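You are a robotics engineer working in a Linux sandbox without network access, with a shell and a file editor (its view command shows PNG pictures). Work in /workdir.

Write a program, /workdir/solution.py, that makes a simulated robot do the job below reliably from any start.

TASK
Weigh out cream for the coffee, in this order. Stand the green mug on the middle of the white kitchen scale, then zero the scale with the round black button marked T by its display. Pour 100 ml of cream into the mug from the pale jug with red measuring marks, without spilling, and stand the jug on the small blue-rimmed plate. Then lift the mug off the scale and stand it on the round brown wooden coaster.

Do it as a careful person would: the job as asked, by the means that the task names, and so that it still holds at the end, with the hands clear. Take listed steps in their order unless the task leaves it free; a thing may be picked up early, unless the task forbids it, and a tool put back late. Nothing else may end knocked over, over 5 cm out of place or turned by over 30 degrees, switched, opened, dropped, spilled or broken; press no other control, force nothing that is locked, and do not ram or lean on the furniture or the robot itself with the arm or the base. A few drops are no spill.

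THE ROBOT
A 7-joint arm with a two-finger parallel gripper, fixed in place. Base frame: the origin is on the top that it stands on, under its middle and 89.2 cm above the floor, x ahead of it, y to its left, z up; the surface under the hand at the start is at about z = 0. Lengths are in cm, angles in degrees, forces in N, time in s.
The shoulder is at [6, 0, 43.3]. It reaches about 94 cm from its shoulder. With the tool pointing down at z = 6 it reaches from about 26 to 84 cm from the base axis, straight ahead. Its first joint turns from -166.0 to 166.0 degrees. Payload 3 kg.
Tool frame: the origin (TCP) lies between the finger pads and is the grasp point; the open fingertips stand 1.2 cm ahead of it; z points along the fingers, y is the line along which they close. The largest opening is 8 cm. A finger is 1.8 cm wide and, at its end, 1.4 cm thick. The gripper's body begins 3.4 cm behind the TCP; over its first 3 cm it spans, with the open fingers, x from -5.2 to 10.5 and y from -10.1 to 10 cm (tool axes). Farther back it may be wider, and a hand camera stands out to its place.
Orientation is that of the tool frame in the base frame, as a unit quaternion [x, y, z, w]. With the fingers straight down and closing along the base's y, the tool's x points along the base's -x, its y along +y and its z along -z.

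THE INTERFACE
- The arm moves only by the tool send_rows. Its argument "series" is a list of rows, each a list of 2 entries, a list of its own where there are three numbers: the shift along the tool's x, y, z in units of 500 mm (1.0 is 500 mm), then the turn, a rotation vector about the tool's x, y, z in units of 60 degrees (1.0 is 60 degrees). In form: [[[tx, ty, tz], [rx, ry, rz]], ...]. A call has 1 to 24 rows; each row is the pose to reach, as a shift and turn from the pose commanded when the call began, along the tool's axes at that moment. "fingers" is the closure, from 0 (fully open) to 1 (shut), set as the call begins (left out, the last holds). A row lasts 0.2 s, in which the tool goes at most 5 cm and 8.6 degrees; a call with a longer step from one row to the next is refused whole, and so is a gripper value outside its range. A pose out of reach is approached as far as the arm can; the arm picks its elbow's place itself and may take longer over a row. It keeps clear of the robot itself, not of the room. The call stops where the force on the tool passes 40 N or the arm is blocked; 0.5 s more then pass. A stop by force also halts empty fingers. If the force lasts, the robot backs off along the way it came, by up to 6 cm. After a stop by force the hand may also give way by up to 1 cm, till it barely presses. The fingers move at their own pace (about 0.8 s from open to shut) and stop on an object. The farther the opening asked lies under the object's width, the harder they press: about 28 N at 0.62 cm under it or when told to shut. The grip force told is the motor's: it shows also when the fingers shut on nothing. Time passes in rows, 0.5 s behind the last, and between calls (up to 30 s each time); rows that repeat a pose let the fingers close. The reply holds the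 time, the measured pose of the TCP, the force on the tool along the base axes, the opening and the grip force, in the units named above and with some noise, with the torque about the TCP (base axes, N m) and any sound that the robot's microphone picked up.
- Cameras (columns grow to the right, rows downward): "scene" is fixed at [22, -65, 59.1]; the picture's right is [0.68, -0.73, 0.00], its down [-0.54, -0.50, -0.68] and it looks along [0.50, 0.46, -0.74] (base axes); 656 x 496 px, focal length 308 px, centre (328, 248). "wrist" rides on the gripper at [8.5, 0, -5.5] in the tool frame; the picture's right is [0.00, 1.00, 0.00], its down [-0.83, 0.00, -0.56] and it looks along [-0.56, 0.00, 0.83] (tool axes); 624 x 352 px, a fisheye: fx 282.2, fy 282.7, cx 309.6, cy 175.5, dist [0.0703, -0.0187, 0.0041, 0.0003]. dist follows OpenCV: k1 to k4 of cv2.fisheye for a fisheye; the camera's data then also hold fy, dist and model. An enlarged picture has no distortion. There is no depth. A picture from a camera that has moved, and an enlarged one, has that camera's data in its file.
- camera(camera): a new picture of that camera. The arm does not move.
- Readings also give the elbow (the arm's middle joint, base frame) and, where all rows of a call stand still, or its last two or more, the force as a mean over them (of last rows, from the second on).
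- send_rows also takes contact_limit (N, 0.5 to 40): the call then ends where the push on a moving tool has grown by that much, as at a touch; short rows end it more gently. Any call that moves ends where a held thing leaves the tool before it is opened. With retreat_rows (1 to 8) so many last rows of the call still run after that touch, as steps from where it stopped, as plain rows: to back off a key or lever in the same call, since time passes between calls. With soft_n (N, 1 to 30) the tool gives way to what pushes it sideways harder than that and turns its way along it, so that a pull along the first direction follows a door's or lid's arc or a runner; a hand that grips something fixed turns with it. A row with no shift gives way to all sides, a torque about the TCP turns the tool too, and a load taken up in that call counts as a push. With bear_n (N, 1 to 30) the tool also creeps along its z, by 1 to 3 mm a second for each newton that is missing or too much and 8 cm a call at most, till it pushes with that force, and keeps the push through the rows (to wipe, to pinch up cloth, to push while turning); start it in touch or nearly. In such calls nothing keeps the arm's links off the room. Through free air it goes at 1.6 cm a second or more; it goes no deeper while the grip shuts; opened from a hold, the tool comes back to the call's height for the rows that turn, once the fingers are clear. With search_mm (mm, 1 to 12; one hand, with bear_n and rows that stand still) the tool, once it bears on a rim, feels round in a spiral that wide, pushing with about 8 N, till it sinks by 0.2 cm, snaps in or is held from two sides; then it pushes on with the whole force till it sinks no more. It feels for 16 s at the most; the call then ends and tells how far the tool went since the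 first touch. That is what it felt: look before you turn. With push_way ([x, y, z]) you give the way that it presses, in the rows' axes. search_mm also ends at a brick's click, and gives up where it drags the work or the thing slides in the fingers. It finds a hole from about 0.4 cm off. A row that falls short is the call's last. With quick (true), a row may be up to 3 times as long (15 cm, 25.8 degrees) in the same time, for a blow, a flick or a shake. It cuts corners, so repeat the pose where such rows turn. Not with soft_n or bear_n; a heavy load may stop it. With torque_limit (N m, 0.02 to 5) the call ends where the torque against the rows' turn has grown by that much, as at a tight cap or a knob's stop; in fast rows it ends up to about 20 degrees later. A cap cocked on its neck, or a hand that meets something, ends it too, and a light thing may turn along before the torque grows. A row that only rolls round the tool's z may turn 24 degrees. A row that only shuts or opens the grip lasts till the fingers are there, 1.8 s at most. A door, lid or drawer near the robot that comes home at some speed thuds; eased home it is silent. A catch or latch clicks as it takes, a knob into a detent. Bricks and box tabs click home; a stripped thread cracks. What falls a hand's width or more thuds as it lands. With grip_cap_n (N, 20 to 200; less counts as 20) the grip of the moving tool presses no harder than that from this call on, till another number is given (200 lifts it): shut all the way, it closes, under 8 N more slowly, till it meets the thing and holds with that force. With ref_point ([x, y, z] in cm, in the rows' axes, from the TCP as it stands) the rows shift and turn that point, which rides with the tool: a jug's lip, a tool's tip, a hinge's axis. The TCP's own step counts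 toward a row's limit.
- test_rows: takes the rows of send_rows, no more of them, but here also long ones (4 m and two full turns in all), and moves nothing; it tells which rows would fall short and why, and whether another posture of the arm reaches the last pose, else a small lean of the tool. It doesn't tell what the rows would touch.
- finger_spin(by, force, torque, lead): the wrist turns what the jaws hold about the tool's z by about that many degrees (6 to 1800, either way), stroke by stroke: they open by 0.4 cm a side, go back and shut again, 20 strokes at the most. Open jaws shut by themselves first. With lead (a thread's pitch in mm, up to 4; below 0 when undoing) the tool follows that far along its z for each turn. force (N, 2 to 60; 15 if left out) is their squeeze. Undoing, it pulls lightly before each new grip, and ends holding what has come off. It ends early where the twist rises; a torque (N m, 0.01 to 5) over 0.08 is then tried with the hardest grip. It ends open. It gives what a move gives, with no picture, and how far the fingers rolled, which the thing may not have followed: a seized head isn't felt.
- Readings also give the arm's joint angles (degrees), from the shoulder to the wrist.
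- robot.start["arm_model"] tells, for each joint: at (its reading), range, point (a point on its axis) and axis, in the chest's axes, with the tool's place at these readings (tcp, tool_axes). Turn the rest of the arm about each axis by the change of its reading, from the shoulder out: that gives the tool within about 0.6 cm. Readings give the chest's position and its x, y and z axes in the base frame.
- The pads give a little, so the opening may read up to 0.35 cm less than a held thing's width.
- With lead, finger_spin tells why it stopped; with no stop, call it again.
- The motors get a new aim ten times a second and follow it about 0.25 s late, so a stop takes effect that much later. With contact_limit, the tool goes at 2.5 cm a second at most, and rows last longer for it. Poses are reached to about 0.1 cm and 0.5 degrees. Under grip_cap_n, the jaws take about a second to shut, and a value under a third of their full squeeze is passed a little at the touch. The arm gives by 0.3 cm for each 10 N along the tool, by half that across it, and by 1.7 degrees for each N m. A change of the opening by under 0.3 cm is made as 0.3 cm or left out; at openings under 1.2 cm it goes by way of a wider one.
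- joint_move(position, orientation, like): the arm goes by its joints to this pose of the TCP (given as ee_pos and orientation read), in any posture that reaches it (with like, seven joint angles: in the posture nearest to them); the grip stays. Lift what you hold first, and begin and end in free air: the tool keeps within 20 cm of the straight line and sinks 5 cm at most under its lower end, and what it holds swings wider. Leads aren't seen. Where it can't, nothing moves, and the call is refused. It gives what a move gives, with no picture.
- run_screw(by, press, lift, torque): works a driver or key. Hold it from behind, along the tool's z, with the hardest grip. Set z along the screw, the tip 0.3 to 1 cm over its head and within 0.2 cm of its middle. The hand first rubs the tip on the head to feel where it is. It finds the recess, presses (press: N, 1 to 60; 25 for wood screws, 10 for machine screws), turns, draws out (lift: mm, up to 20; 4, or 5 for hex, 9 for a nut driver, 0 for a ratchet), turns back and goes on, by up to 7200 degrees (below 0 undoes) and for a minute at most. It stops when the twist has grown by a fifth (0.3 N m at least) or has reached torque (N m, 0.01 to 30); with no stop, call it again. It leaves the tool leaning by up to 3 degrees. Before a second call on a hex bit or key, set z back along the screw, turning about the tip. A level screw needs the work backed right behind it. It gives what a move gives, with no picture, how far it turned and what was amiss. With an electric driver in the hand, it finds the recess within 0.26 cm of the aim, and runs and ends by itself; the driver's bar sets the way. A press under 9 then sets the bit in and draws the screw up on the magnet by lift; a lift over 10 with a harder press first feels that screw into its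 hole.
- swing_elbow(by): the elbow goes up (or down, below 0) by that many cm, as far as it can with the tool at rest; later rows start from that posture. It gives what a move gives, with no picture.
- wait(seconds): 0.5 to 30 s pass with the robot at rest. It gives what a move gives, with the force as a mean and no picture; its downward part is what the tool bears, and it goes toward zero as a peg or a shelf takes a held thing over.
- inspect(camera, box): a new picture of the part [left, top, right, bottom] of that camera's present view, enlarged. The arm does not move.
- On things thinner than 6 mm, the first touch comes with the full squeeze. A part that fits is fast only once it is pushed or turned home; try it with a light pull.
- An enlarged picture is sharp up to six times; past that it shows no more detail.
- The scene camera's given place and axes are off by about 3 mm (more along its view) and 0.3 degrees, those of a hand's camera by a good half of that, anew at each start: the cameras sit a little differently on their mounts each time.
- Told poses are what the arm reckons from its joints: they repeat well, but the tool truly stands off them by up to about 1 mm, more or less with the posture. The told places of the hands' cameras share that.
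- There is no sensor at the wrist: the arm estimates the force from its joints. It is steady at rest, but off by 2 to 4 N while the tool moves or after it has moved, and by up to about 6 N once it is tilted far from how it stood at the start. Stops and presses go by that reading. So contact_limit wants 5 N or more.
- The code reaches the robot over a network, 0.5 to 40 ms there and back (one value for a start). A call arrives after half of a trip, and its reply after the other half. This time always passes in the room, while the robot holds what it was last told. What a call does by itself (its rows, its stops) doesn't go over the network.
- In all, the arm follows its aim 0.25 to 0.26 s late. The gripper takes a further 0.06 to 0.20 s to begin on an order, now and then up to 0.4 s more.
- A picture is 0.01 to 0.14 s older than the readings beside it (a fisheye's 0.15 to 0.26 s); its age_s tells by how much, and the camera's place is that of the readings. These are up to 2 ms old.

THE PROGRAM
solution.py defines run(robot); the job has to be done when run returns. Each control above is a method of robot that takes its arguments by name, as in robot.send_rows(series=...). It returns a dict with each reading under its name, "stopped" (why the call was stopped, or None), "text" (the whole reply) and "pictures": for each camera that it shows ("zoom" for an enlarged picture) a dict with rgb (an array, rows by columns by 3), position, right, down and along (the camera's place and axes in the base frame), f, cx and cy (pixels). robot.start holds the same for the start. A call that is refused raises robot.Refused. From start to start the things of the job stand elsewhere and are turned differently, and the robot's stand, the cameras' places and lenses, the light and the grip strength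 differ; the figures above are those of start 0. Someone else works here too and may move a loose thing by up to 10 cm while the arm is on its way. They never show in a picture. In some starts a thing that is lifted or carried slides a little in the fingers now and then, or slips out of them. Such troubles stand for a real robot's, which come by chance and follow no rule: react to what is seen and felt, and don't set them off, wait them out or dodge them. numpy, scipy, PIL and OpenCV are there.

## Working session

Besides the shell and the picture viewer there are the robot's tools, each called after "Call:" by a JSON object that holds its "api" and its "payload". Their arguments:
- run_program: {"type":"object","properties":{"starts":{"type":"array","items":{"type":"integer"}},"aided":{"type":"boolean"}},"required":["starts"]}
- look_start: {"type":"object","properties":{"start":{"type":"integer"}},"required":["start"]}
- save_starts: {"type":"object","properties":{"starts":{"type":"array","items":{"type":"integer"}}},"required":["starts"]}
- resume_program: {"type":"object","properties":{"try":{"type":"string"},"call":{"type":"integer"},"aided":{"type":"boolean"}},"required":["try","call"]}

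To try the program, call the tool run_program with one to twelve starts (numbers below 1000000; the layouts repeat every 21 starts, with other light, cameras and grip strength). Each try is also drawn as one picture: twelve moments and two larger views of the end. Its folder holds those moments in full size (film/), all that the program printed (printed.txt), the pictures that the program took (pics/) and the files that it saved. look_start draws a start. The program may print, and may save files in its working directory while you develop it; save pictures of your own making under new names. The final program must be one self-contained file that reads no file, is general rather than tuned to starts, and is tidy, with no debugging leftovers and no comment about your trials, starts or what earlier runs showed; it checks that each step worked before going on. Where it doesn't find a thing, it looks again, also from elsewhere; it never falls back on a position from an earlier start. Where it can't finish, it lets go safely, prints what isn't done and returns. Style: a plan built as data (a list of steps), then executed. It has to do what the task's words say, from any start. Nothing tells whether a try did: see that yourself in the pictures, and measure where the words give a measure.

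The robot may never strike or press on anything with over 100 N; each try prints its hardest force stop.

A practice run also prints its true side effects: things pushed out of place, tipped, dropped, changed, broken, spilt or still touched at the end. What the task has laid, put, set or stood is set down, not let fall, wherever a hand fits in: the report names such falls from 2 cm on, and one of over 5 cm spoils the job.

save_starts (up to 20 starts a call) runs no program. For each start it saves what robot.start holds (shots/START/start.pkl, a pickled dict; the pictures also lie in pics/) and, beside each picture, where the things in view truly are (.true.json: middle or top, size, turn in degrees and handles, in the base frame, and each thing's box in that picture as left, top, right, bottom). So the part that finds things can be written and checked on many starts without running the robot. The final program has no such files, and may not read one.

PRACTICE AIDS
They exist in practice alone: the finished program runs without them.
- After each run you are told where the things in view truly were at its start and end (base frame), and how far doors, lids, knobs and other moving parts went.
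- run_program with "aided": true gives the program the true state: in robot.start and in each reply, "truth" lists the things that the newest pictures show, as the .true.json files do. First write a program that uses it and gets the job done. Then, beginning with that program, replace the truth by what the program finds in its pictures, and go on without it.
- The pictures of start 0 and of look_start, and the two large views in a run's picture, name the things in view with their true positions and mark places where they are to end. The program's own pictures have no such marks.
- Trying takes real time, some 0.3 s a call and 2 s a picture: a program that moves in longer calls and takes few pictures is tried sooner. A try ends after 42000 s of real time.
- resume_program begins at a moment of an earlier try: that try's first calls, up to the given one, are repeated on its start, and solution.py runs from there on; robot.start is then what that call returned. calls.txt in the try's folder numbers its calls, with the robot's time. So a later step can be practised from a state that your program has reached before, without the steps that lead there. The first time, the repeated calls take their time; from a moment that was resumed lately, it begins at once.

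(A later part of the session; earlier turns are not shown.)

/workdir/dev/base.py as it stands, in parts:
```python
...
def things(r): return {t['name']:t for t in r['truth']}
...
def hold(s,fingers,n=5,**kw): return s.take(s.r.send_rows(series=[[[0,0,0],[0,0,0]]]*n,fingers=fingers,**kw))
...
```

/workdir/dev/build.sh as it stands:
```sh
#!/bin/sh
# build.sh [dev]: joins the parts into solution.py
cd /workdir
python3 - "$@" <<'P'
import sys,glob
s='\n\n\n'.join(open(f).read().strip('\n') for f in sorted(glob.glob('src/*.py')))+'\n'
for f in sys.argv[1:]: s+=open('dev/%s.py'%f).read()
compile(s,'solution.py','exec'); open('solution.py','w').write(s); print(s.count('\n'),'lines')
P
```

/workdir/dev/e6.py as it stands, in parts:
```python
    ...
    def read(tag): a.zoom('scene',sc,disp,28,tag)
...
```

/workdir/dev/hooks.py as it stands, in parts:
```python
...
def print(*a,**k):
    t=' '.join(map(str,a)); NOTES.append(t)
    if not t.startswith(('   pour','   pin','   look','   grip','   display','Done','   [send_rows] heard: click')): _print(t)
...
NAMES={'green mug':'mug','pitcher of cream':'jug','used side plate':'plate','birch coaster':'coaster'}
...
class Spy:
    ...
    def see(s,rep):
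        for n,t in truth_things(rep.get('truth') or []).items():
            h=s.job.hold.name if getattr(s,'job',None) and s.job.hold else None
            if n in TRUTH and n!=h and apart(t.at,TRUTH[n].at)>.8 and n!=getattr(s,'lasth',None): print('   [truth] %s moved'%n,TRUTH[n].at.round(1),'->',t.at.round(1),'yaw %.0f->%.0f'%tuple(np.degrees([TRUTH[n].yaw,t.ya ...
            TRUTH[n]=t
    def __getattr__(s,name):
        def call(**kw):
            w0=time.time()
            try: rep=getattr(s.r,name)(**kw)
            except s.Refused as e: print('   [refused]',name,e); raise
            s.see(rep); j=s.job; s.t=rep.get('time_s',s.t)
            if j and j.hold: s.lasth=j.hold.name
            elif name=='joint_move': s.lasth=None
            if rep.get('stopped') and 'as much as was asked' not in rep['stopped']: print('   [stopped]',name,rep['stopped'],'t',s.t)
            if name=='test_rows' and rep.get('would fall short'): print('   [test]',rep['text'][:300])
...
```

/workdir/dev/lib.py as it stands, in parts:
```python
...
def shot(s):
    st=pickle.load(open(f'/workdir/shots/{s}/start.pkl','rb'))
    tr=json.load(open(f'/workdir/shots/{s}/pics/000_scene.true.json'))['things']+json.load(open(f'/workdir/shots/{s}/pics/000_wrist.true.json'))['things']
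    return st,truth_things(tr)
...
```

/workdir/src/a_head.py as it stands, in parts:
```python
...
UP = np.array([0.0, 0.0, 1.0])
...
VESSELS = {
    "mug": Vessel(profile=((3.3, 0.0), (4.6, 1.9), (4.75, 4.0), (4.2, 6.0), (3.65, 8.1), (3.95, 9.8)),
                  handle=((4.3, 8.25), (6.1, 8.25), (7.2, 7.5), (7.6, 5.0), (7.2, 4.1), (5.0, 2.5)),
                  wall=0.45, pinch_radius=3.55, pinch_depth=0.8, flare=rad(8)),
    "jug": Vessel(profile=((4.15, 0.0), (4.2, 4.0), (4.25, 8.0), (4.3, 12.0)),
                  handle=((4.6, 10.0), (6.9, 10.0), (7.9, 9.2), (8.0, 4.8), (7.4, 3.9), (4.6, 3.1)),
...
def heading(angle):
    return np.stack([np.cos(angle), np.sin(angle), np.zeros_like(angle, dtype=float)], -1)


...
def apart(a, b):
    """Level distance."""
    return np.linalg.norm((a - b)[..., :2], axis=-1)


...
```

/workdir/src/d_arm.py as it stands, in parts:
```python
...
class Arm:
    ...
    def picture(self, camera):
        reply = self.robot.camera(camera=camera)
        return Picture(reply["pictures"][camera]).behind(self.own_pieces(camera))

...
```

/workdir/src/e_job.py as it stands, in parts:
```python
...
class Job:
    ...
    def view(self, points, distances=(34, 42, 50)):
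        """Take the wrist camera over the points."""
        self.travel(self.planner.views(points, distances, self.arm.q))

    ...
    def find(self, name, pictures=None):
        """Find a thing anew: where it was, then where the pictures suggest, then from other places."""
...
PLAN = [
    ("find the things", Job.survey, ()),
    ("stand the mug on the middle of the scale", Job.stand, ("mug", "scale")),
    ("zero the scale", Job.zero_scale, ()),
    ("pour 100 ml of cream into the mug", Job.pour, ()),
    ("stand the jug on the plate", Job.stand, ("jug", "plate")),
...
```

View /workdir/dev/m.png

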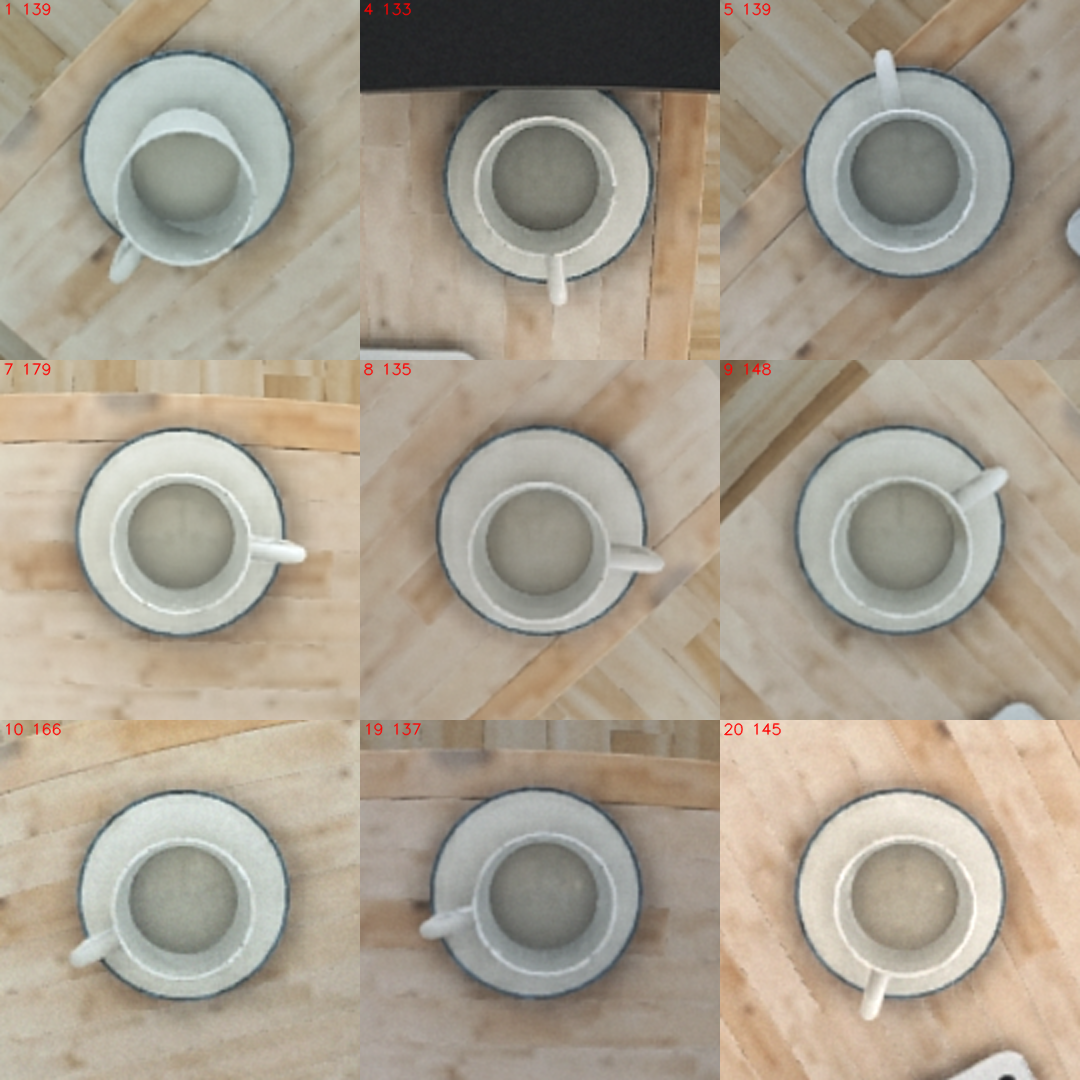

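```bash
cd /workdir && for d in runs/014_start*; do echo $d; grep "grip \(mug\|jug\)" $d/notes.txt | cut -c9-90 | awk 'NR<=8' | paste - - ; done; sed -n 1,30p runs/014_start2/notes.txt; grep -n "look" runs/014_start10/notes.txt | head -14;  grep -n "look" runs/014_start9/notes.txt | head -9
```

```text
runs/014_start1
mug gap 0.52 d [-0.02  0.11 -0.17] tilt 2 yaw 1 t 36.6	mug gap 0.5 d [-0.01  0.12 -0.12] tilt 1 yaw 1 t 43.8
jug gap 0.58 d [-0.14  0.03 -0.17] tilt 1 yaw -1 t 85.6	jug gap 0.58 d [-0.17  0.03 -0.12] tilt 1 yaw -1 t 89.9
jug gap 0.58 d [-0.21  0.03 -0.17] tilt 1 yaw -1 t 132.1	jug gap 0.58 d [-0.18  0.   -0.17] tilt 1 yaw -1 t 137.7
mug gap 0.56 d [ 0.1   0.37 -0.07] tilt 2 yaw 8 t 160.0	mug gap 0.56 d [ 0.08  0.37 -0.13] tilt 3 yaw 8 t 164.6
runs/014_start10
mug gap 0.52 d [ 0.03 -0.36 -0.22] tilt 3 yaw 0 t 75.8	mug gap 0.52 d [ 0.06 -0.29 -0.3 ] tilt 3 yaw 0 t 81.6
jug gap 0.58 d [-0.18  0.02 -0.22] tilt 1 yaw 1 t 124.0	jug gap 0.58 d [-0.2  -0.03 -0.18] tilt 1 yaw 1 t 131.6
jug gap 0.58 d [-0.17  0.01 -0.15] tilt 1 yaw 1 t 175.8	jug gap 0.55 d [-0.21  0.06 -0.21] tilt 1 yaw 1 t 179.6
mug gap 0.84 d [ 0.06  0.41 -0.26] tilt 3 yaw 6 t 201.5	mug gap 0.84 d [ 0.08  0.4  -0.29] tilt 3 yaw 6 t 205.6
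runs/014_start13
mug gap 0.79 d [ 0.03  0.1  -0.11] tilt 1 yaw -1 t 35.7	mug gap 0.79 d [ 0.02  0.13 -0.18] tilt 1 yaw -1 t 39.9
jug gap 0.3 d [-0.17  0.22 -0.15] tilt 1 yaw 0 t 79.3	jug gap 0.3 d [-0.19  0.26 -0.25] tilt 1 yaw -0 t 84.7
jug gap 0.3 d [-0.15  0.12 -0.24] tilt 1 yaw -0 t 126.5	jug gap 0.3 d [-0.24  0.08 -0.17] tilt 1 yaw -0 t 132.1
jug gap 0.3 d [-0.17 -0.01 -0.14] tilt 1 yaw -0 t 174.1	jug gap 0.3 d [-0.28 -0.09 -0.14] tilt 1 yaw -0 t 179.7
runs/014_start19
mug gap 0.88 d [ 0.18  0.44 -0.18] tilt 4 yaw 7 t 47.2	mug gap 0.88 d [ 0.1   0.41 -0.2 ] tilt 4 yaw 7 t 50.8
jug gap 0.36 d [-0.12  0.3  -0.23] tilt 1 yaw 12 t 89.6	jug gap 0.36 d [-0.15  0.2  -0.21] tilt 2 yaw 12 t 94.5
jug gap 0.36 d [-0.17  0.21 -0.25] tilt 1 yaw 12 t 135.4	jug gap 0.36 d [-0.19  0.24 -0.14] tilt 1 yaw 12 t 141.4
mug gap 0.73 d [-0.    0.38  0.05] tilt 1 yaw 8 t 165.1	mug gap 0.73 d [-0.05  0.34 -0.03] tilt 1 yaw 8 t 172.6
runs/014_start2
runs/014_start20
mug gap 0.78 d [-0.06 -0.02  0.02] tilt 0 yaw 2 t 53.3	mug gap 0.78 d [-0.05 -0.02  0.04] tilt 0 yaw 2 t 57.9
jug gap 0.4 d [-0.32  0.02 -1.09] tilt 5 yaw -2 t 98.5	jug gap 0.4 d [-0.41  0.05 -1.22] tilt 5 yaw -2 t 110.5
jug gap 0.37 d [-0.22 -0.09 -1.4 ] tilt 6 yaw -1 t 152.6	jug gap 0.37 d [-0.28 -0.05 -1.3 ] tilt 6 yaw -1 t 159.0
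mug gap 0.74 d [-0.15 -0.1  -0.3 ] tilt 1 yaw 6 t 180.1	mug gap 0.74 d [-0.24 -0.06 -0.23] tilt 1 yaw 6 t 184.4
runs/014_start4
mug gap 0.75 d [-0.14 -0.03 -0.73] tilt 3 yaw 0 t 38.8	mug gap 0.72 d [-0.11 -0.05 -0.48] tilt 1 yaw 0 t 43.0
jug gap 0.66 d [-0.07  0.09 -0.23] tilt 2 yaw 1 t 85.0	jug gap 0.66 d [-0.18  0.11 -0.28] tilt 1 yaw 1 t 91.0
jug gap 0.63 d [-0.2   0.23 -0.76] tilt 3 yaw 0 t 131.8	jug gap 0.6 d [-0.18  0.25 -1.14] tilt 4 yaw -4 t 140.5
mug gap 0.6 d [ 0.05 -0.18 -0.05] tilt 1 yaw -6 t 162.0	mug gap 0.6 d [-0.01 -0.13 -0.08] tilt 2 yaw -6 t 167.5
runs/014_start5
mug gap 0.49 d [ 0.02 -0.13  0.04] tilt 0 yaw 3 t 37.9	mug gap 0.49 d [-0.01  0.03 -0.02] tilt 0 yaw 3 t 44.0
jug gap 0.61 d [-0.29  0.03 -0.28] tilt 2 yaw 1 t 82.9	jug gap 0.61 d [-0.12  0.04 -0.26] tilt 2 yaw 1 t 93.3
jug gap 0.59 d [-0.19  0.11 -0.58] tilt 2 yaw -1 t 134.9	jug gap 0.59 d [-0.22  0.09 -0.62] tilt 2 yaw -1 t 138.4
mug gap 0.78 d [ 0.07 -0.15 -0.03] tilt 0 yaw 2 t 160.9	mug gap 0.78 d [ 0.05 -0.1  -0.06] tilt 1 yaw 2 t 165.3
runs/014_start6
mug gap 0.78 d [ 0.02  0.06 -0.09] tilt 1 yaw -1 t 38.6	mug gap 0.78 d [ 0.03  0.06 -0.12] tilt 1 yaw -1 t 43.5
jug gap 0.3 d [-0.22  0.33 -0.16] tilt 1 yaw 0 t 83.0	jug gap 0.3 d [-0.19  0.29 -0.21] tilt 1 yaw 0 t 87.8
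jug gap 0.3 d [-0.19  0.11 -0.14] tilt 1 yaw 0 t 130.0	jug gap 0.3 d [-0.25  0.21 -0.13] tilt 1 yaw 0 t 134.9
jug gap 0.3 d [-0.13  0.26 -0.16] tilt 1 yaw 0 t 176.6	jug gap 0.3 d [-0.22  0.19 -0.14] tilt 1 yaw 0 t 181.3
runs/014_start7
mug gap 0.84 d [ 0.16  0.22 -0.23] tilt 3 yaw -3 t 64.2	mug gap 0.74 d [-0.01  0.21 -0.2 ] tilt 2 yaw -1 t 69.2
jug gap 0.28 d [-0.25 -0.12 -0.17] tilt 1 yaw -0 t 110.2	jug gap 0.28 d [-0.29 -0.09 -0.12] tilt 1 yaw -0 t 115.0
jug gap 0.28 d [-0.26 -0.04 -0.22] tilt 1 yaw -0 t 160.0	jug gap 0.28 d [-0.29 -0.05 -0.25] tilt 1 yaw 0 t 164.6
mug gap 0.62 d [-0.03  0.16 -2.54] tilt 4 yaw -1 t 187.8	mug gap 0.56 d [-0.15  0.08 -0.02] tilt 0 yaw 1 t 235.8
runs/014_start8
mug gap 0.51 d [-0.05 -0.15  0.04] tilt 0 yaw -0 t 37.9	mug gap 0.37 d [-0.25 -0.02 -1.64] tilt 4 yaw -0 t 41.9
jug gap 0.29 d [-0.15 -0.   -0.24] tilt 1 yaw 0 t 81.0	jug gap 0.29 d [-0.15 -0.   -0.21] tilt 1 yaw 0 t 86.2
jug gap 0.29 d [-0.15  0.02 -0.25] tilt 1 yaw 0 t 128.2	jug gap 0.29 d [-0.19  0.   -0.3 ] tilt 1 yaw 0 t 133.2
mug gap 0.69 d [ 0.15 -0.6  -0.34] tilt 4 yaw -10 t 159.7	mug gap 0.69 d [ 0.07 -0.51 -0.3 ] tilt 4 yaw -10 t 164.7
runs/014_start9
mug gap 0.78 d [ 0.22  0.26 -0.25] tilt 3 yaw 4 t 54.9	mug gap 0.78 d [ 0.23  0.27 -0.34] tilt 3 yaw 4 t 60.1
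jug gap 0.54 d [-0.16  0.05 -0.18] tilt 1 yaw 2 t 98.2	jug gap 0.54 d [-0.21  0.05 -0.18] tilt 1 yaw 2 t 106.3
jug gap 0.54 d [-0.2   0.12 -0.26] tilt 2 yaw 2 t 147.2	jug gap 0.54 d [-0.27  0.05 -0.2 ] tilt 1 yaw 2 t 152.2
mug gap 0.65 d [-0.02  0.18 -0.04] tilt 1 yaw 5 t 174.5	mug gap 0.44 d [-0.31  0.02 -1.13] tilt 5 yaw 8 t 178.8
   look scale True 0.70 err 0.11 dz 0.0 yaw -0 t 8.9
   look plate True 0.76 err 0.01 dz 0.0 yaw 0 t 11.9
   look mug True 0.62 err 0.24 dz 0.0 yaw 0 t 16.1
   look coaster True 0.64 err 0.29 dz 0.0 yaw 0 t 19.2
   look jug False [ 24. -81.   0.] t 26.3
Trying to find the things: the arm finds no way there.
   look mug True 0.63 err 0.44 dz 0.0 yaw 0 t 39.6
   look jug False [11. 14.  0.] t 48.8
   look jug False [  7. -78.   0.] t 58.4
   look jug False [-17. -84.   0.] t 83.2
Traceback (most recent call last):
  File "solution.py", line 1437, in _run
    skill(job, *arguments)
    ~~~~~^^^^^^^^^^^^^^^^^
  File "solution.py", line 1301, in survey
    self.find(name, pictures)
    ~~~~~~~~~^^^^^^^^^^^^^^^^
  File "solution.py", line 1144, in find
    if self.look_closely(name, at, pictures):
       ~~~~~~~~~~~~~~~~~^^^^^^^^^^^^^^^^^^^^
  File "solution.py", line 1519, in look_closely
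    r=_lc(s,n,at,p)
  File "solution.py", line 1496, in g
    r=f(self,*a,**k); after(self,r,*a); return r
  File "solution.py", line 1122, in look_closely
    self.view(at + ring(FOOTPRINT[name], height + 0.5)[::6])
    ~~~~~~~~~^^^^^^^^^^^^^^^^^^^^^^^^^^^^^^^^^^^^^^^^^^^^^^^
  File "solution.py", line 1111, in view
    self.travel(self.planner.views(points, distances, self.arm.q))
    ~~~~~~~~~~~^^^^^^^^^^^^^^^^^^^^^^^^^^^^^^^^^^^^^^^^^^^^^^^^^^^
1:   look scale True 0.72 err 0.15 dz 0.0 yaw 0 t 8.3
2:   look plate True 0.82 err 0.18 dz 0.0 yaw 0 t 10.9
3:   look mug True 0.58 err 0.24 dz 0.0 yaw -1 t 14.5
4:   look coaster True 0.67 err 0.06 dz 0.0 yaw 0 t 17.6
5:   look jug True 0.52 err 110.17 dz 0.0 yaw -173 t 39.1
13:   look mug True 0.68 err 0.09 dz 0.0 yaw -2 t 57.2
14:   look jug True 0.66 err 0.16 dz 0.0 yaw -1 t 61.9
20:   look mug True 0.72 err 0.20 dz 0.0 yaw 1 t 91.7
67:   look jug False [ 52. -54.   2.] t 190.1
76:   look mug False [ 23. -17.   1.] t 216.2
1:   look scale True 0.76 err 0.11 dz 0.0 yaw 0 t 8.7
2:   look plate True 0.80 err 0.09 dz 0.0 yaw 0 t 12.0
3:   look mug True 0.67 err 0.06 dz 0.0 yaw 0 t 17.8
4:   look coaster True 0.76 err 0.05 dz 0.0 yaw 0 t 21.4
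5:   look jug False [-35. -59.   0.] t 26.6
6:   look jug True 0.51 err 107.87 dz 0.0 yaw 133 t 39.2
14:   look mug True 0.71 err 0.23 dz 0.0 yaw -2 t 70.1
57:   look jug False [ 65. -58.   2.] t 162.5
64:   look mug False [ 32. -35.   1.] t 188.6
```

```bash
cd /workdir && export OPENBLAS_NUM_THREADS=1 && cat > dev/t5.py <<'E'
exec(open('/workdir/dev/lib.py').read())
for s in range(21):
    if s==3: continue
    st,T=shot(s)
    print(s,'tcp',np.round(st['ee_pos']),'cam',np.round(st['pictures']['scene']['position']),' '.join('%s %s'%(n,T[n].at[:2].round().astype(int).tolist()) if n in T else n+' --' for n in('scale','mug','jug','plate','coaster')),'| d',[int(apart(T[n].at,T['scale'].at)) for n in('mug','jug','plate','coaster') if n in T and 'scale' in T])
E
python3 dev/t5.py
```

```text
0 tcp [ 35. -33.  37.] cam [ 22. -65.  59.] scale [45, -26] mug [33, 1] jug [51, -47] plate [61, -68] coaster [25, -44] | d [29, 22, 45, 26]
1 tcp [ 41. -26.  41.] cam [ 22. -65.  75.] scale [41, -15] mug [31, 11] jug [51, -28] plate [55, -57] coaster [15, -23] | d [28, 16, 44, 27]
2 tcp [31. 44. 38.] cam [ 22. -65.  75.] scale [56, 18] mug [28, 28] jug [76, 35] plate [89, 6] coaster [21, 5] | d [30, 26, 35, 37]
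4 tcp [-17.  53.  33.] cam [40. 50. 59.] scale [18, 52] mug [30, 70] jug [26, 19] plate [1, 29] coaster [9, 84] | d [21, 34, 29, 33]
5 tcp [ 46. -10.  40.] cam [ 22. -50.  75.] scale [51, -32] mug [49, -9] jug [69, -55] plate [45, -59] coaster [29, -19] | d [23, 29, 27, 25]
6 tcp [ -6. -54.  43.] cam [ 40. -50.  75.] scale [18, -38] mug [35, -18] jug [24, -68] plate [5, -60] coaster [10, -20] | d [25, 29, 25, 20]
7 tcp [48.  9. 42.] cam [ 22. -65.  75.] scale [53, 8] mug [25, 17] jug [76, 15] plate [84, -12] coaster [32, -10] | d [29, 24, 36, 27]
8 tcp [ 8. 37. 35.] cam [40. 65. 75.] scale [39, 26] mug [15, 31] jug [47, 52] plate [74, 44] coaster [29, -1] | d [25, 27, 38, 28]
9 tcp [47.  8. 35.] cam [ 5. 65. 59.] scale [56, -30] mug [34, -6] jug [80, -33] plate [65, -58] coaster [32, -35] | d [32, 24, 29, 24]
10 tcp [ 28. -44.  42.] cam [  5. -50.  59.] scale [45, -26] mug [32, -1] jug [78, -40] plate [52, -54] coaster [23, -17] | d [27, 36, 29, 23]
11 tcp [45. 22. 37.] cam [ 5. 50. 59.] scale [48, 38] mug [29, 25] jug [62, 65] plate [78, 34] coaster [57, 16] | d [23, 30, 30, 24]
12 tcp [42. 25. 41.] cam [ 5. 50. 59.] scale [50, 18] mug [27, 29] jug [66, 33] plate [81, 4] coaster [23, 2] | d [25, 21, 33, 31]
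13 tcp [54. -8. 39.] cam [22. 65. 75.] scale [46, 13] mug [23, 24] jug [76, 28] plate [69, 5] coaster [22, 7] | d [25, 33, 24, 24]
14 tcp [54. -4. 37.] cam [ 22. -65.  75.] scale [50, 18] mug [27, 27] jug [72, 4] plate [93, 6] coaster [26, 2] | d [24, 26, 44, 29]
15 tcp [ 46. -12.  43.] cam [ 22. -65.  75.] scale [40, 18] mug [20, 32] jug [57, 32] plate [77, -2] coaster [22, 12] | d [23, 22, 41, 18]
16 tcp [ 46. -10.  41.] cam [ 22. -65.  75.] scale [38, -35] mug [48, -49] jug [24, -24] plate [34, -3] coaster [63, -60] | d [17, 17, 32, 35]
17 tcp [ 41. -37.  34.] cam [ 22. -65.  59.] scale [58, -32] mug [46, -9] jug [76, -38] plate [60, -62] coaster [20, -24] | d [26, 19, 30, 38]
18 tcp [50. 16. 38.] cam [22. 50. 75.] scale [52, 18] mug [27, 33] jug [86, 29] plate [80, 10] coaster [26, 15] | d [28, 35, 29, 26]
19 tcp [52.  1. 44.] cam [ 22. -50.  59.] scale [41, 8] mug [21, 10] jug [67, 18] plate [82, -11] coaster [14, -16] | d [19, 27, 45, 36]
20 tcp [22. 30. 39.] cam [40. 50. 59.] scale [56, 13] mug [28, 18] jug [89, 26] plate [81, 5] coaster [54, -11] | d [28, 34, 26, 24]
```

```bash
cd /workdir && wc -l dev/e?.py dev/base.py && grep -n -i "mug" dev/e[1-6].py | cut -c1-220 | head -50; for r in runs/00[3-9]* runs/01[01]*; do echo "== $r"; grep -i "mug" $r/printed.txt | head -8 | cut -c1-200; done
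```

```text
   19 dev/e1.py
   14 dev/e2.py
   19 dev/e3.py
   41 dev/e4.py
   38 dev/e5.py
   36 dev/e6.py
  121 dev/base.py
  288 total
dev/e1.py:6:    for n,h in [('green mug',45),('pitcher of cream',50),('kitchen scale',55),('used side plate',60),('birch coaster',45)]:
dev/e1.py:10:    for n in ['green mug','pitcher of cream']:
dev/e2.py:4:    for n in ['green mug','pitcher of cream']:
dev/e2.py:6:        views=[(np.degrees(y)+180+90*k,el,d) for k,el,d in ([(-1,12,30),(-1,45,28),(0,85,25),(1,40,30),(1,12,32)] if n=='green mug' else [(-1,10,32),(-1,45,28),(-1,85,28),(0,85,28),(-1.9,70,28)])]
dev/e4.py:3:    a=A(robot); T=things(robot.start); n='green mug'; sc=robot.start['pictures']['scene']
dev/e4.py:13:        a.go(p+5*UP,R,step=1); show(a,n,'lifted'); a.cam('wrist','mug held')
dev/e5.py:2:    a=A(robot); T=things(robot.start); n='green mug'; sc=robot.start['pictures']['scene']
dev/e5.py:14:    a.go(p+5*UP,R,step=1); show(a,n,'lifted'); a.cam('wrist','mug held')
dev/e6.py:2:    a=A(robot); T=things(robot.start); n='green mug'; sc=robot.start['pictures']['scene']
dev/e6.py:11:    a.go(p+5*UP,R,step=1); show(a,n,'lifted'); a.cam('wrist','mug held')
== runs/003_start0
[{'name': 'green mug', 'centre': [34.5, 0.9, 4.9], 'size': [13.1, 9.1, 9.9], 'yaw': 5.0, 'tilt': 0, 'foot_top_z': [0.0, 9.9], 'handles': [[40.2, 1.4, 6.0]]}, {'name': 'kitchen scale pan', 'top': [46.2
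green mug {'position': array([ 22. , -65. ,  59.1]), 'right': array([ 0.6832, -0.7303,  0.    ]), 'down': array([-0.5368, -0.5022, -0.6779]), 'along': array([ 0.4951,  0.4631, -0.7351]), 'f': 1697.4, 
== runs/004_start0
{'stopped': None, 'text': 'would fall short: row 3 (row 3: the arm is stretched; short by 55.7 cm and 0.0 degrees; no clear posture reaches the last pose from here)', 'would fall short': 'row 3 (row 3
== runs/005_start0
== runs/006_start0
[{'name': 'green mug', 'centre': [46.9, -23.3, 6.7], 'size': [13.1, 9.1, 9.9], 'yaw': 48.0, 'tilt': 0, 'foot_top_z': [1.8, 11.7], 'handles': [[50.8, -19.1, 7.8]]}, {'name': 'kitchen scale pan', 'top':
[{'name': 'green mug', 'centre': [46.9, -23.3, 6.7], 'size': [13.1, 9.1, 9.9], 'yaw': 48.0, 'tilt': 0, 'foot_top_z': [1.8, 11.7], 'handles': [[50.8, -19.1, 7.8]]}, {'name': 'kitchen scale tare button'
== runs/007_start0
== runs/008_start0
== runs/009_start0
== runs/010_start0
== runs/011_start0
   look mug False [33.  0.  0.] t 18.5
Trying to find the things: the mug is not to be seen standing anywhere.
Not done: find the things; stand the mug on the middle of the scale; zero the scale; pour 100 ml of cream into the mug; stand the jug on the plate; stand the mug on the coaster.
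```

```bash
cd /workdir && cat dev/e6.py | head -24 | cut -c1-260; for r in runs/007* runs/008* runs/009*; do echo "== $r"; head -14 $r/printed.txt | cut -c1-220; done
```

```text
def run(robot):
    a=A(robot); T=things(robot.start); n='green mug'; sc=robot.start['pictures']['scene']
    pan=np.array(T['kitchen scale pan']['top']); sy=np.radians(T['kitchen scale pan']['yaw']); btn=np.array(T['kitchen scale tare button']['handles'][0])
    disp=btn-5.5*er(sy)
    def read(tag): a.zoom('scene',sc,disp,28,tag)
    c,y=axis_of(T[n]); e=er(y+np.radians(-90)); p=c+3.55*e+9.05*UP
    R=rot(np.cross(UP,e),8)@frame(-UP,-er(y)); R=R@rot([0,1,0],25)
    a.hold(.7); a.jp(p+14*UP,R); a.go(p+3*UP,R); a.go(p,R,step=1); show(a,n,'at')
    r=a.hold(1.0); show(a,n,'shut')
    if r['finger_gap']<.3: return
    a.go(p+5*UP,R,step=1); show(a,n,'lifted'); a.cam('wrist','mug held')
    Q=rot(UP,10); p2=pan+Q@(p-c); R2=Q@R
    a.go(p2+5*UP,R2,step=2,deg=4); a.go(p2+.6*UP,R2,step=1); r=a.go(p2-.6*UP,R2,step=.1,contact_limit=5); print(a.p-p2); show(a,n,'down'); read('down')
    a.hold(.7); read('open'); a.go(p2+12*UP,R2); read('free'); t=show(a,n,'free'); mc=axis_of(t)[0]; print(mc,pan)
    if np.linalg.norm((mc-pan)[:2])>1: return
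    away=unit((btn-pan)*[1,1,0]); R=frame(-UP,away)
    a.hold(1.0); a.go(a.p*[1,1,0]+24*UP); a.jp(btn+22*UP,R); a.go(btn+2.2*UP,R)
    r=a.go(btn+.5*UP,R,step=.2,contact_limit=6); a.go(btn+22*UP,R)
    n='pitcher of cream'
    c,y=axis_of(T[n]); e=er(y-np.radians(80)); d=-e
    p=c+4.15*e+10.3*UP; R=frame(-UP,np.cross(UP,e))
    if R[0,0]>0: R=R@rot(UP,180)
    a.hold(.7); a.jp(p+14*UP,R); a.go(p,R,step=2); a.hold(1.0); a.go(p+8*UP,R,step=1); show(a,n,'lifted'); a.cam('wrist','jug held')
    lip=c+4.3*d+12*UP; off=p-lip; Y=rot(UP,-20); d=Y@d; off=Y@off; R1=Y@R; ax=np.cross(UP,d); print('pour dir',d)
== runs/007_start0
jp [ 55. -25.  45.] e 0.00 [ -25.    1.    1.  114.   -9.   67. -161.] [-27.6, 0.9, 3.3, 114.3, -9.6, 67.3, -160.7] dt 3.4 None fkerr [ 0.02 -0.01  0.03]
Traceback (most recent call last):
  File "solution.py", line 129, in run
    R=frame(z,x); a.hold(.7); a.jp(p,R); a.go(p,R); c=a.zoom('scene',sc,p+[0,0,10],120,'hand'); c['pose']=(a.p,a.R); a.cam('wrist','hand')
                                                      ~~~~~~^^^^^^^^^^^^^^^^^^^^^^^^^^^^^^^^^^
  File "solution.py", line 36, in zoom
    r=s.r.inspect(camera=cam,box=[int(u[0]-half),int(u[1]-half),int(u[0]+half),int(u[1]+half)])
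== runs/008_start0
jp [ 58. -28.  27.] e 0.00 [ -22.   25.    0.  109.  -29.   60. -140.] [-23.0, 24.6, 1.2, 109.2, -29.4, 60.5, -139.6] dt 2.9 None fkerr [0.05 0.   0.02]
jp [ 58. -28.  27.] e 0.00 [ 38.  54. -70. 109.  28.  60.  92.] [38.5, 54.5, -70.0, 109.3, 28.8, 60.4, 92.4] dt 6.2 None fkerr [-0.    0.03  0.03]
jp [ 58. -28.  27.] e 0.00 [-17.  25.  -5. 109. -27.  60.  38.] [-17.0, 24.6, -5.4, 109.4, -26.3, 59.6, 38.3] dt 2.6 None fkerr [0.02 0.02 0.01]
jp [ 39.9 -34.   56.8] e 0.00 [-113.  -63.   67.  133.   -6.   52.   74.] [-112.5, -62.3, 66.9, 133.3, -7.3, 52.0, 74.9] dt 3.5 None fkerr [ 0.02  0.03 -0.06]
jp [ 45 -10  35] e 0.00 [-15. -19.   0. 152.   0.  47. -14.] [-14.4, -18.5, 0.2, 151.7, -0.2, 46.6, -14.1] dt 3.5 None fkerr [0.01 0.03 0.  ]
jp [32.4  4.3 23. ] e 0.00 [-32. -23.  77. 171. 132.   1. -92.] [-32.3, -23.0, 77.3, 171.1, 133.1, 0.2, -93.0] dt 3.9 None fkerr [0.02 0.07 0.02]
at t 34.1 gap 2.4 0.0 F [-0.8, 0.1, -0.6] [-0.11, -0.06, 0.03] [34.5, 0.9, 4.9] 5.0 0 in tool [ 6.12 -0.97 17.39] [ 0.47 -1.11 18.82]
shut t 37.1 gap 0.0 21.6 F [-0.8, 0.2, -0.6] [-0.1, -0.07, 0.01] [34.5, 0.9, 4.9] 5.0 0 in tool [ 6.12 -0.97 17.39] [ 0.47 -1.11 18.82]
lifted t 38.9 gap 0.0 21.2 F [-0.8, 0.1, -0.5] [-0.1, -0.07, 0.02] [34.5, 0.9, 4.9] 5.0 0 in tool [ 6.12 -0.97 17.39] [ 0.47 -1.11 18.82]
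[-0.04119239  0.01096332 -0.54      ]
down t 48.3 gap 0.0 22.3 F [-0.1, -2.0, 0.8] [0.11, 0.03, 0.17] [34.5, 0.9, 4.9] 5.0 0 in tool [ 5.14 24.78 -0.16] [-0.38 23.67  1.36]
free t 52.5 gap 2.4 0.0 F [-0.7, -1.1, -1.3] [-0.02, -0.26, 0.04] [34.5, 0.9, 4.9] 5.0 0 in tool [10.34 26.49 10.93] [ 4.82 25.38 12.45]
jp [ 42.7 -36.   22.1] e 0.00 [ -45.   15.    1.  135.   -0.   30. -117.] [-45.7, 14.7, 1.2, 134.9, -0.8, 30.1, -116.6] dt 4.5 None fkerr [ 0.06 -0.    0.04]
stopped stopped in row 9: the force on the tool changed by as much as was asked; the commanded pose now lies on the row's line, as far along as the tool got
== runs/009_start0
jp [33.1 -2.8 23. ] e 0.00 [ -7.  -9.   0. 161.   3.  54. -16.] [-6.5, -8.7, -0.5, 161.4, 2.5, 53.3, -15.6] dt 2.1 None fkerr [ 0.01 -0.02 -0.01]
at t 7.7 gap 2.4 0.1 F [1.1, -0.5, 2.9] [0.15, -0.08, -0.04] [34.5, 0.9, 4.9] 5.0 0 in tool [-3.54  2.91  3.47] [-8.26  3.01  0.06]
shut t 10.8 gap 0.58 28.6 F [1.3, 0.5, 2.5] [0.1, -0.11, -0.1] [34.2, 1.0, 5.0] 9.0 1 in tool [-3.23  3.06  3.5 ] [-7.9   3.58  0.15]
lifted t 13.4 gap 0.58 27.9 F [0.9, -0.3, -3.5] [-0.03, 0.11, -0.09] [34.1, 0.9, 9.9] 9.0 1 in tool [-3.28  3.04  3.54] [-7.96  3.6   0.21]
stopped stopped in row 10: the force on the tool changed by as much as was asked; the commanded pose now lies on the row's line, as far along as the tool got
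[ 0.04119239 -0.02096332  0.06      ]
down t 22.1 gap 0.58 28.2 F [0.3, -1.1, -1.9] [-0.05, -0.06, -0.05] [47.6, -24.3, 6.8] 19.0 1 in tool [-3.28  3.06  3.54] [-8.02  3.61  0.19]
free t 26.4 gap 2.38 0.0 F [2.3, -0.3, 0.4] [-0.02, 0.05, -0.05] [47.6, -24.2, 6.7] 20.0 0 in tool [-8.37  1.39 14.29] [-13.02   2.03  10.99]
[ 45.95553791 -24.79853525   0.        ] [ 46.2 -24.8   1.8]
jp [ 42.7 -36.   24.1] e 0.00 [ -45.   12.    0.  135.   -0.   33. -117.] [-41.9, 12.2, -2.5, 134.7, 1.0, 33.3, -117.7] dt 2.5 None fkerr [-0.01  0.05 -0.05]
stopped stopped in row 9: the force on the tool changed by as much as was asked; the commanded pose now lies on the row's line, as far along as the tool got
jp [ 52.5 -51.4  24.3] e 0.00 [-47.  37.  -0.  93.   0.  50. -67.] [-47.4, 37.5, -0.6, 92.6, 0.6, 49.9, -67.2] dt 1.9 None fkerr [-0.04  0.   -0.04]
lifted t 48.0 gap 0.46 27.6 F [-0.6, 0.2, -6.7] [-0.17, -0.19, 0.03] [53.1, -47.2, 13.8] 12.0 1 in tool [-1.94  3.76  4.44] [-7.72  3.04  4.43]
pour dir [0.01745241 0.9998477  0.        ]
```

```bash
cd /workdir && python3 - <<'E'
import re
s=open('dev/hooks.py').read()
s=s.replace("""            TRUTH[n]=t
""","""            TRUTH[n]=t
        j=getattr(s,'job',None)
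        if j and j.hold and 'ee_pos' in rep:
            for t in rep.get('truth') or []:
                if NAMES.get(t['name'])==j.hold.name:
                    n=j.hold.name; ax=Rotation.from_quat(rep['orientation']).as_matrix()@j.hold.grip.T; at=np.array(rep['ee_pos'])-ax@j.hold.offset
                    d=(np.array(t['centre'])-at)@ax-({'mug':1.75,'jug':2.15}[n]*heading(j.hold.handle)+VESSELS[n].height/2*UP)
                    old=getattr(s,'lastd',(None,0))
                    if old[0] is not j.hold or np.abs(d-old[1]).max()>.3: print('   [hang]',n,d.round(1),'tilt',t['tilt'],'of %.0f'%np.degrees(np.arccos(min(1,ax[2,2]))),'z %.1f'%at[2],'gap',rep['finger_gap'],rep['finger_force'],'t',rep['time_s']); s.lastd=(j.hold,d)
""")
open('dev/hooks.py','w').write(s)
open('dev/exp1.py','w').write('''
VESSELS['mug']=replace(VESSELS['mug'],pinch_depth=1.8,flare=0.0,pinch_radius=3.55)
def survey(s):
    for n in ("scale","plate","mug","coaster","jug"):
        if n in TRUTH: s.things[n]=replace(TRUTH[n],score=.5)
    for n in ("scale","plate","mug","coaster","jug"):
        if n not in s.things:
            s.view(s.things['scale'].at[None],(60,52)); s.picture('wrist')
            if n in TRUTH: s.things[n]=replace(TRUTH[n],score=.5)
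            else: s.find(n)
PLAN[:]=[('survey',survey,())]+[('mug to '+b,Job.stand,('mug',b)) for b in ('scale','coaster','scale','coaster')]
''')
E
sh dev/build.sh hooks crutch exp1
```

```text
1546 lines
```

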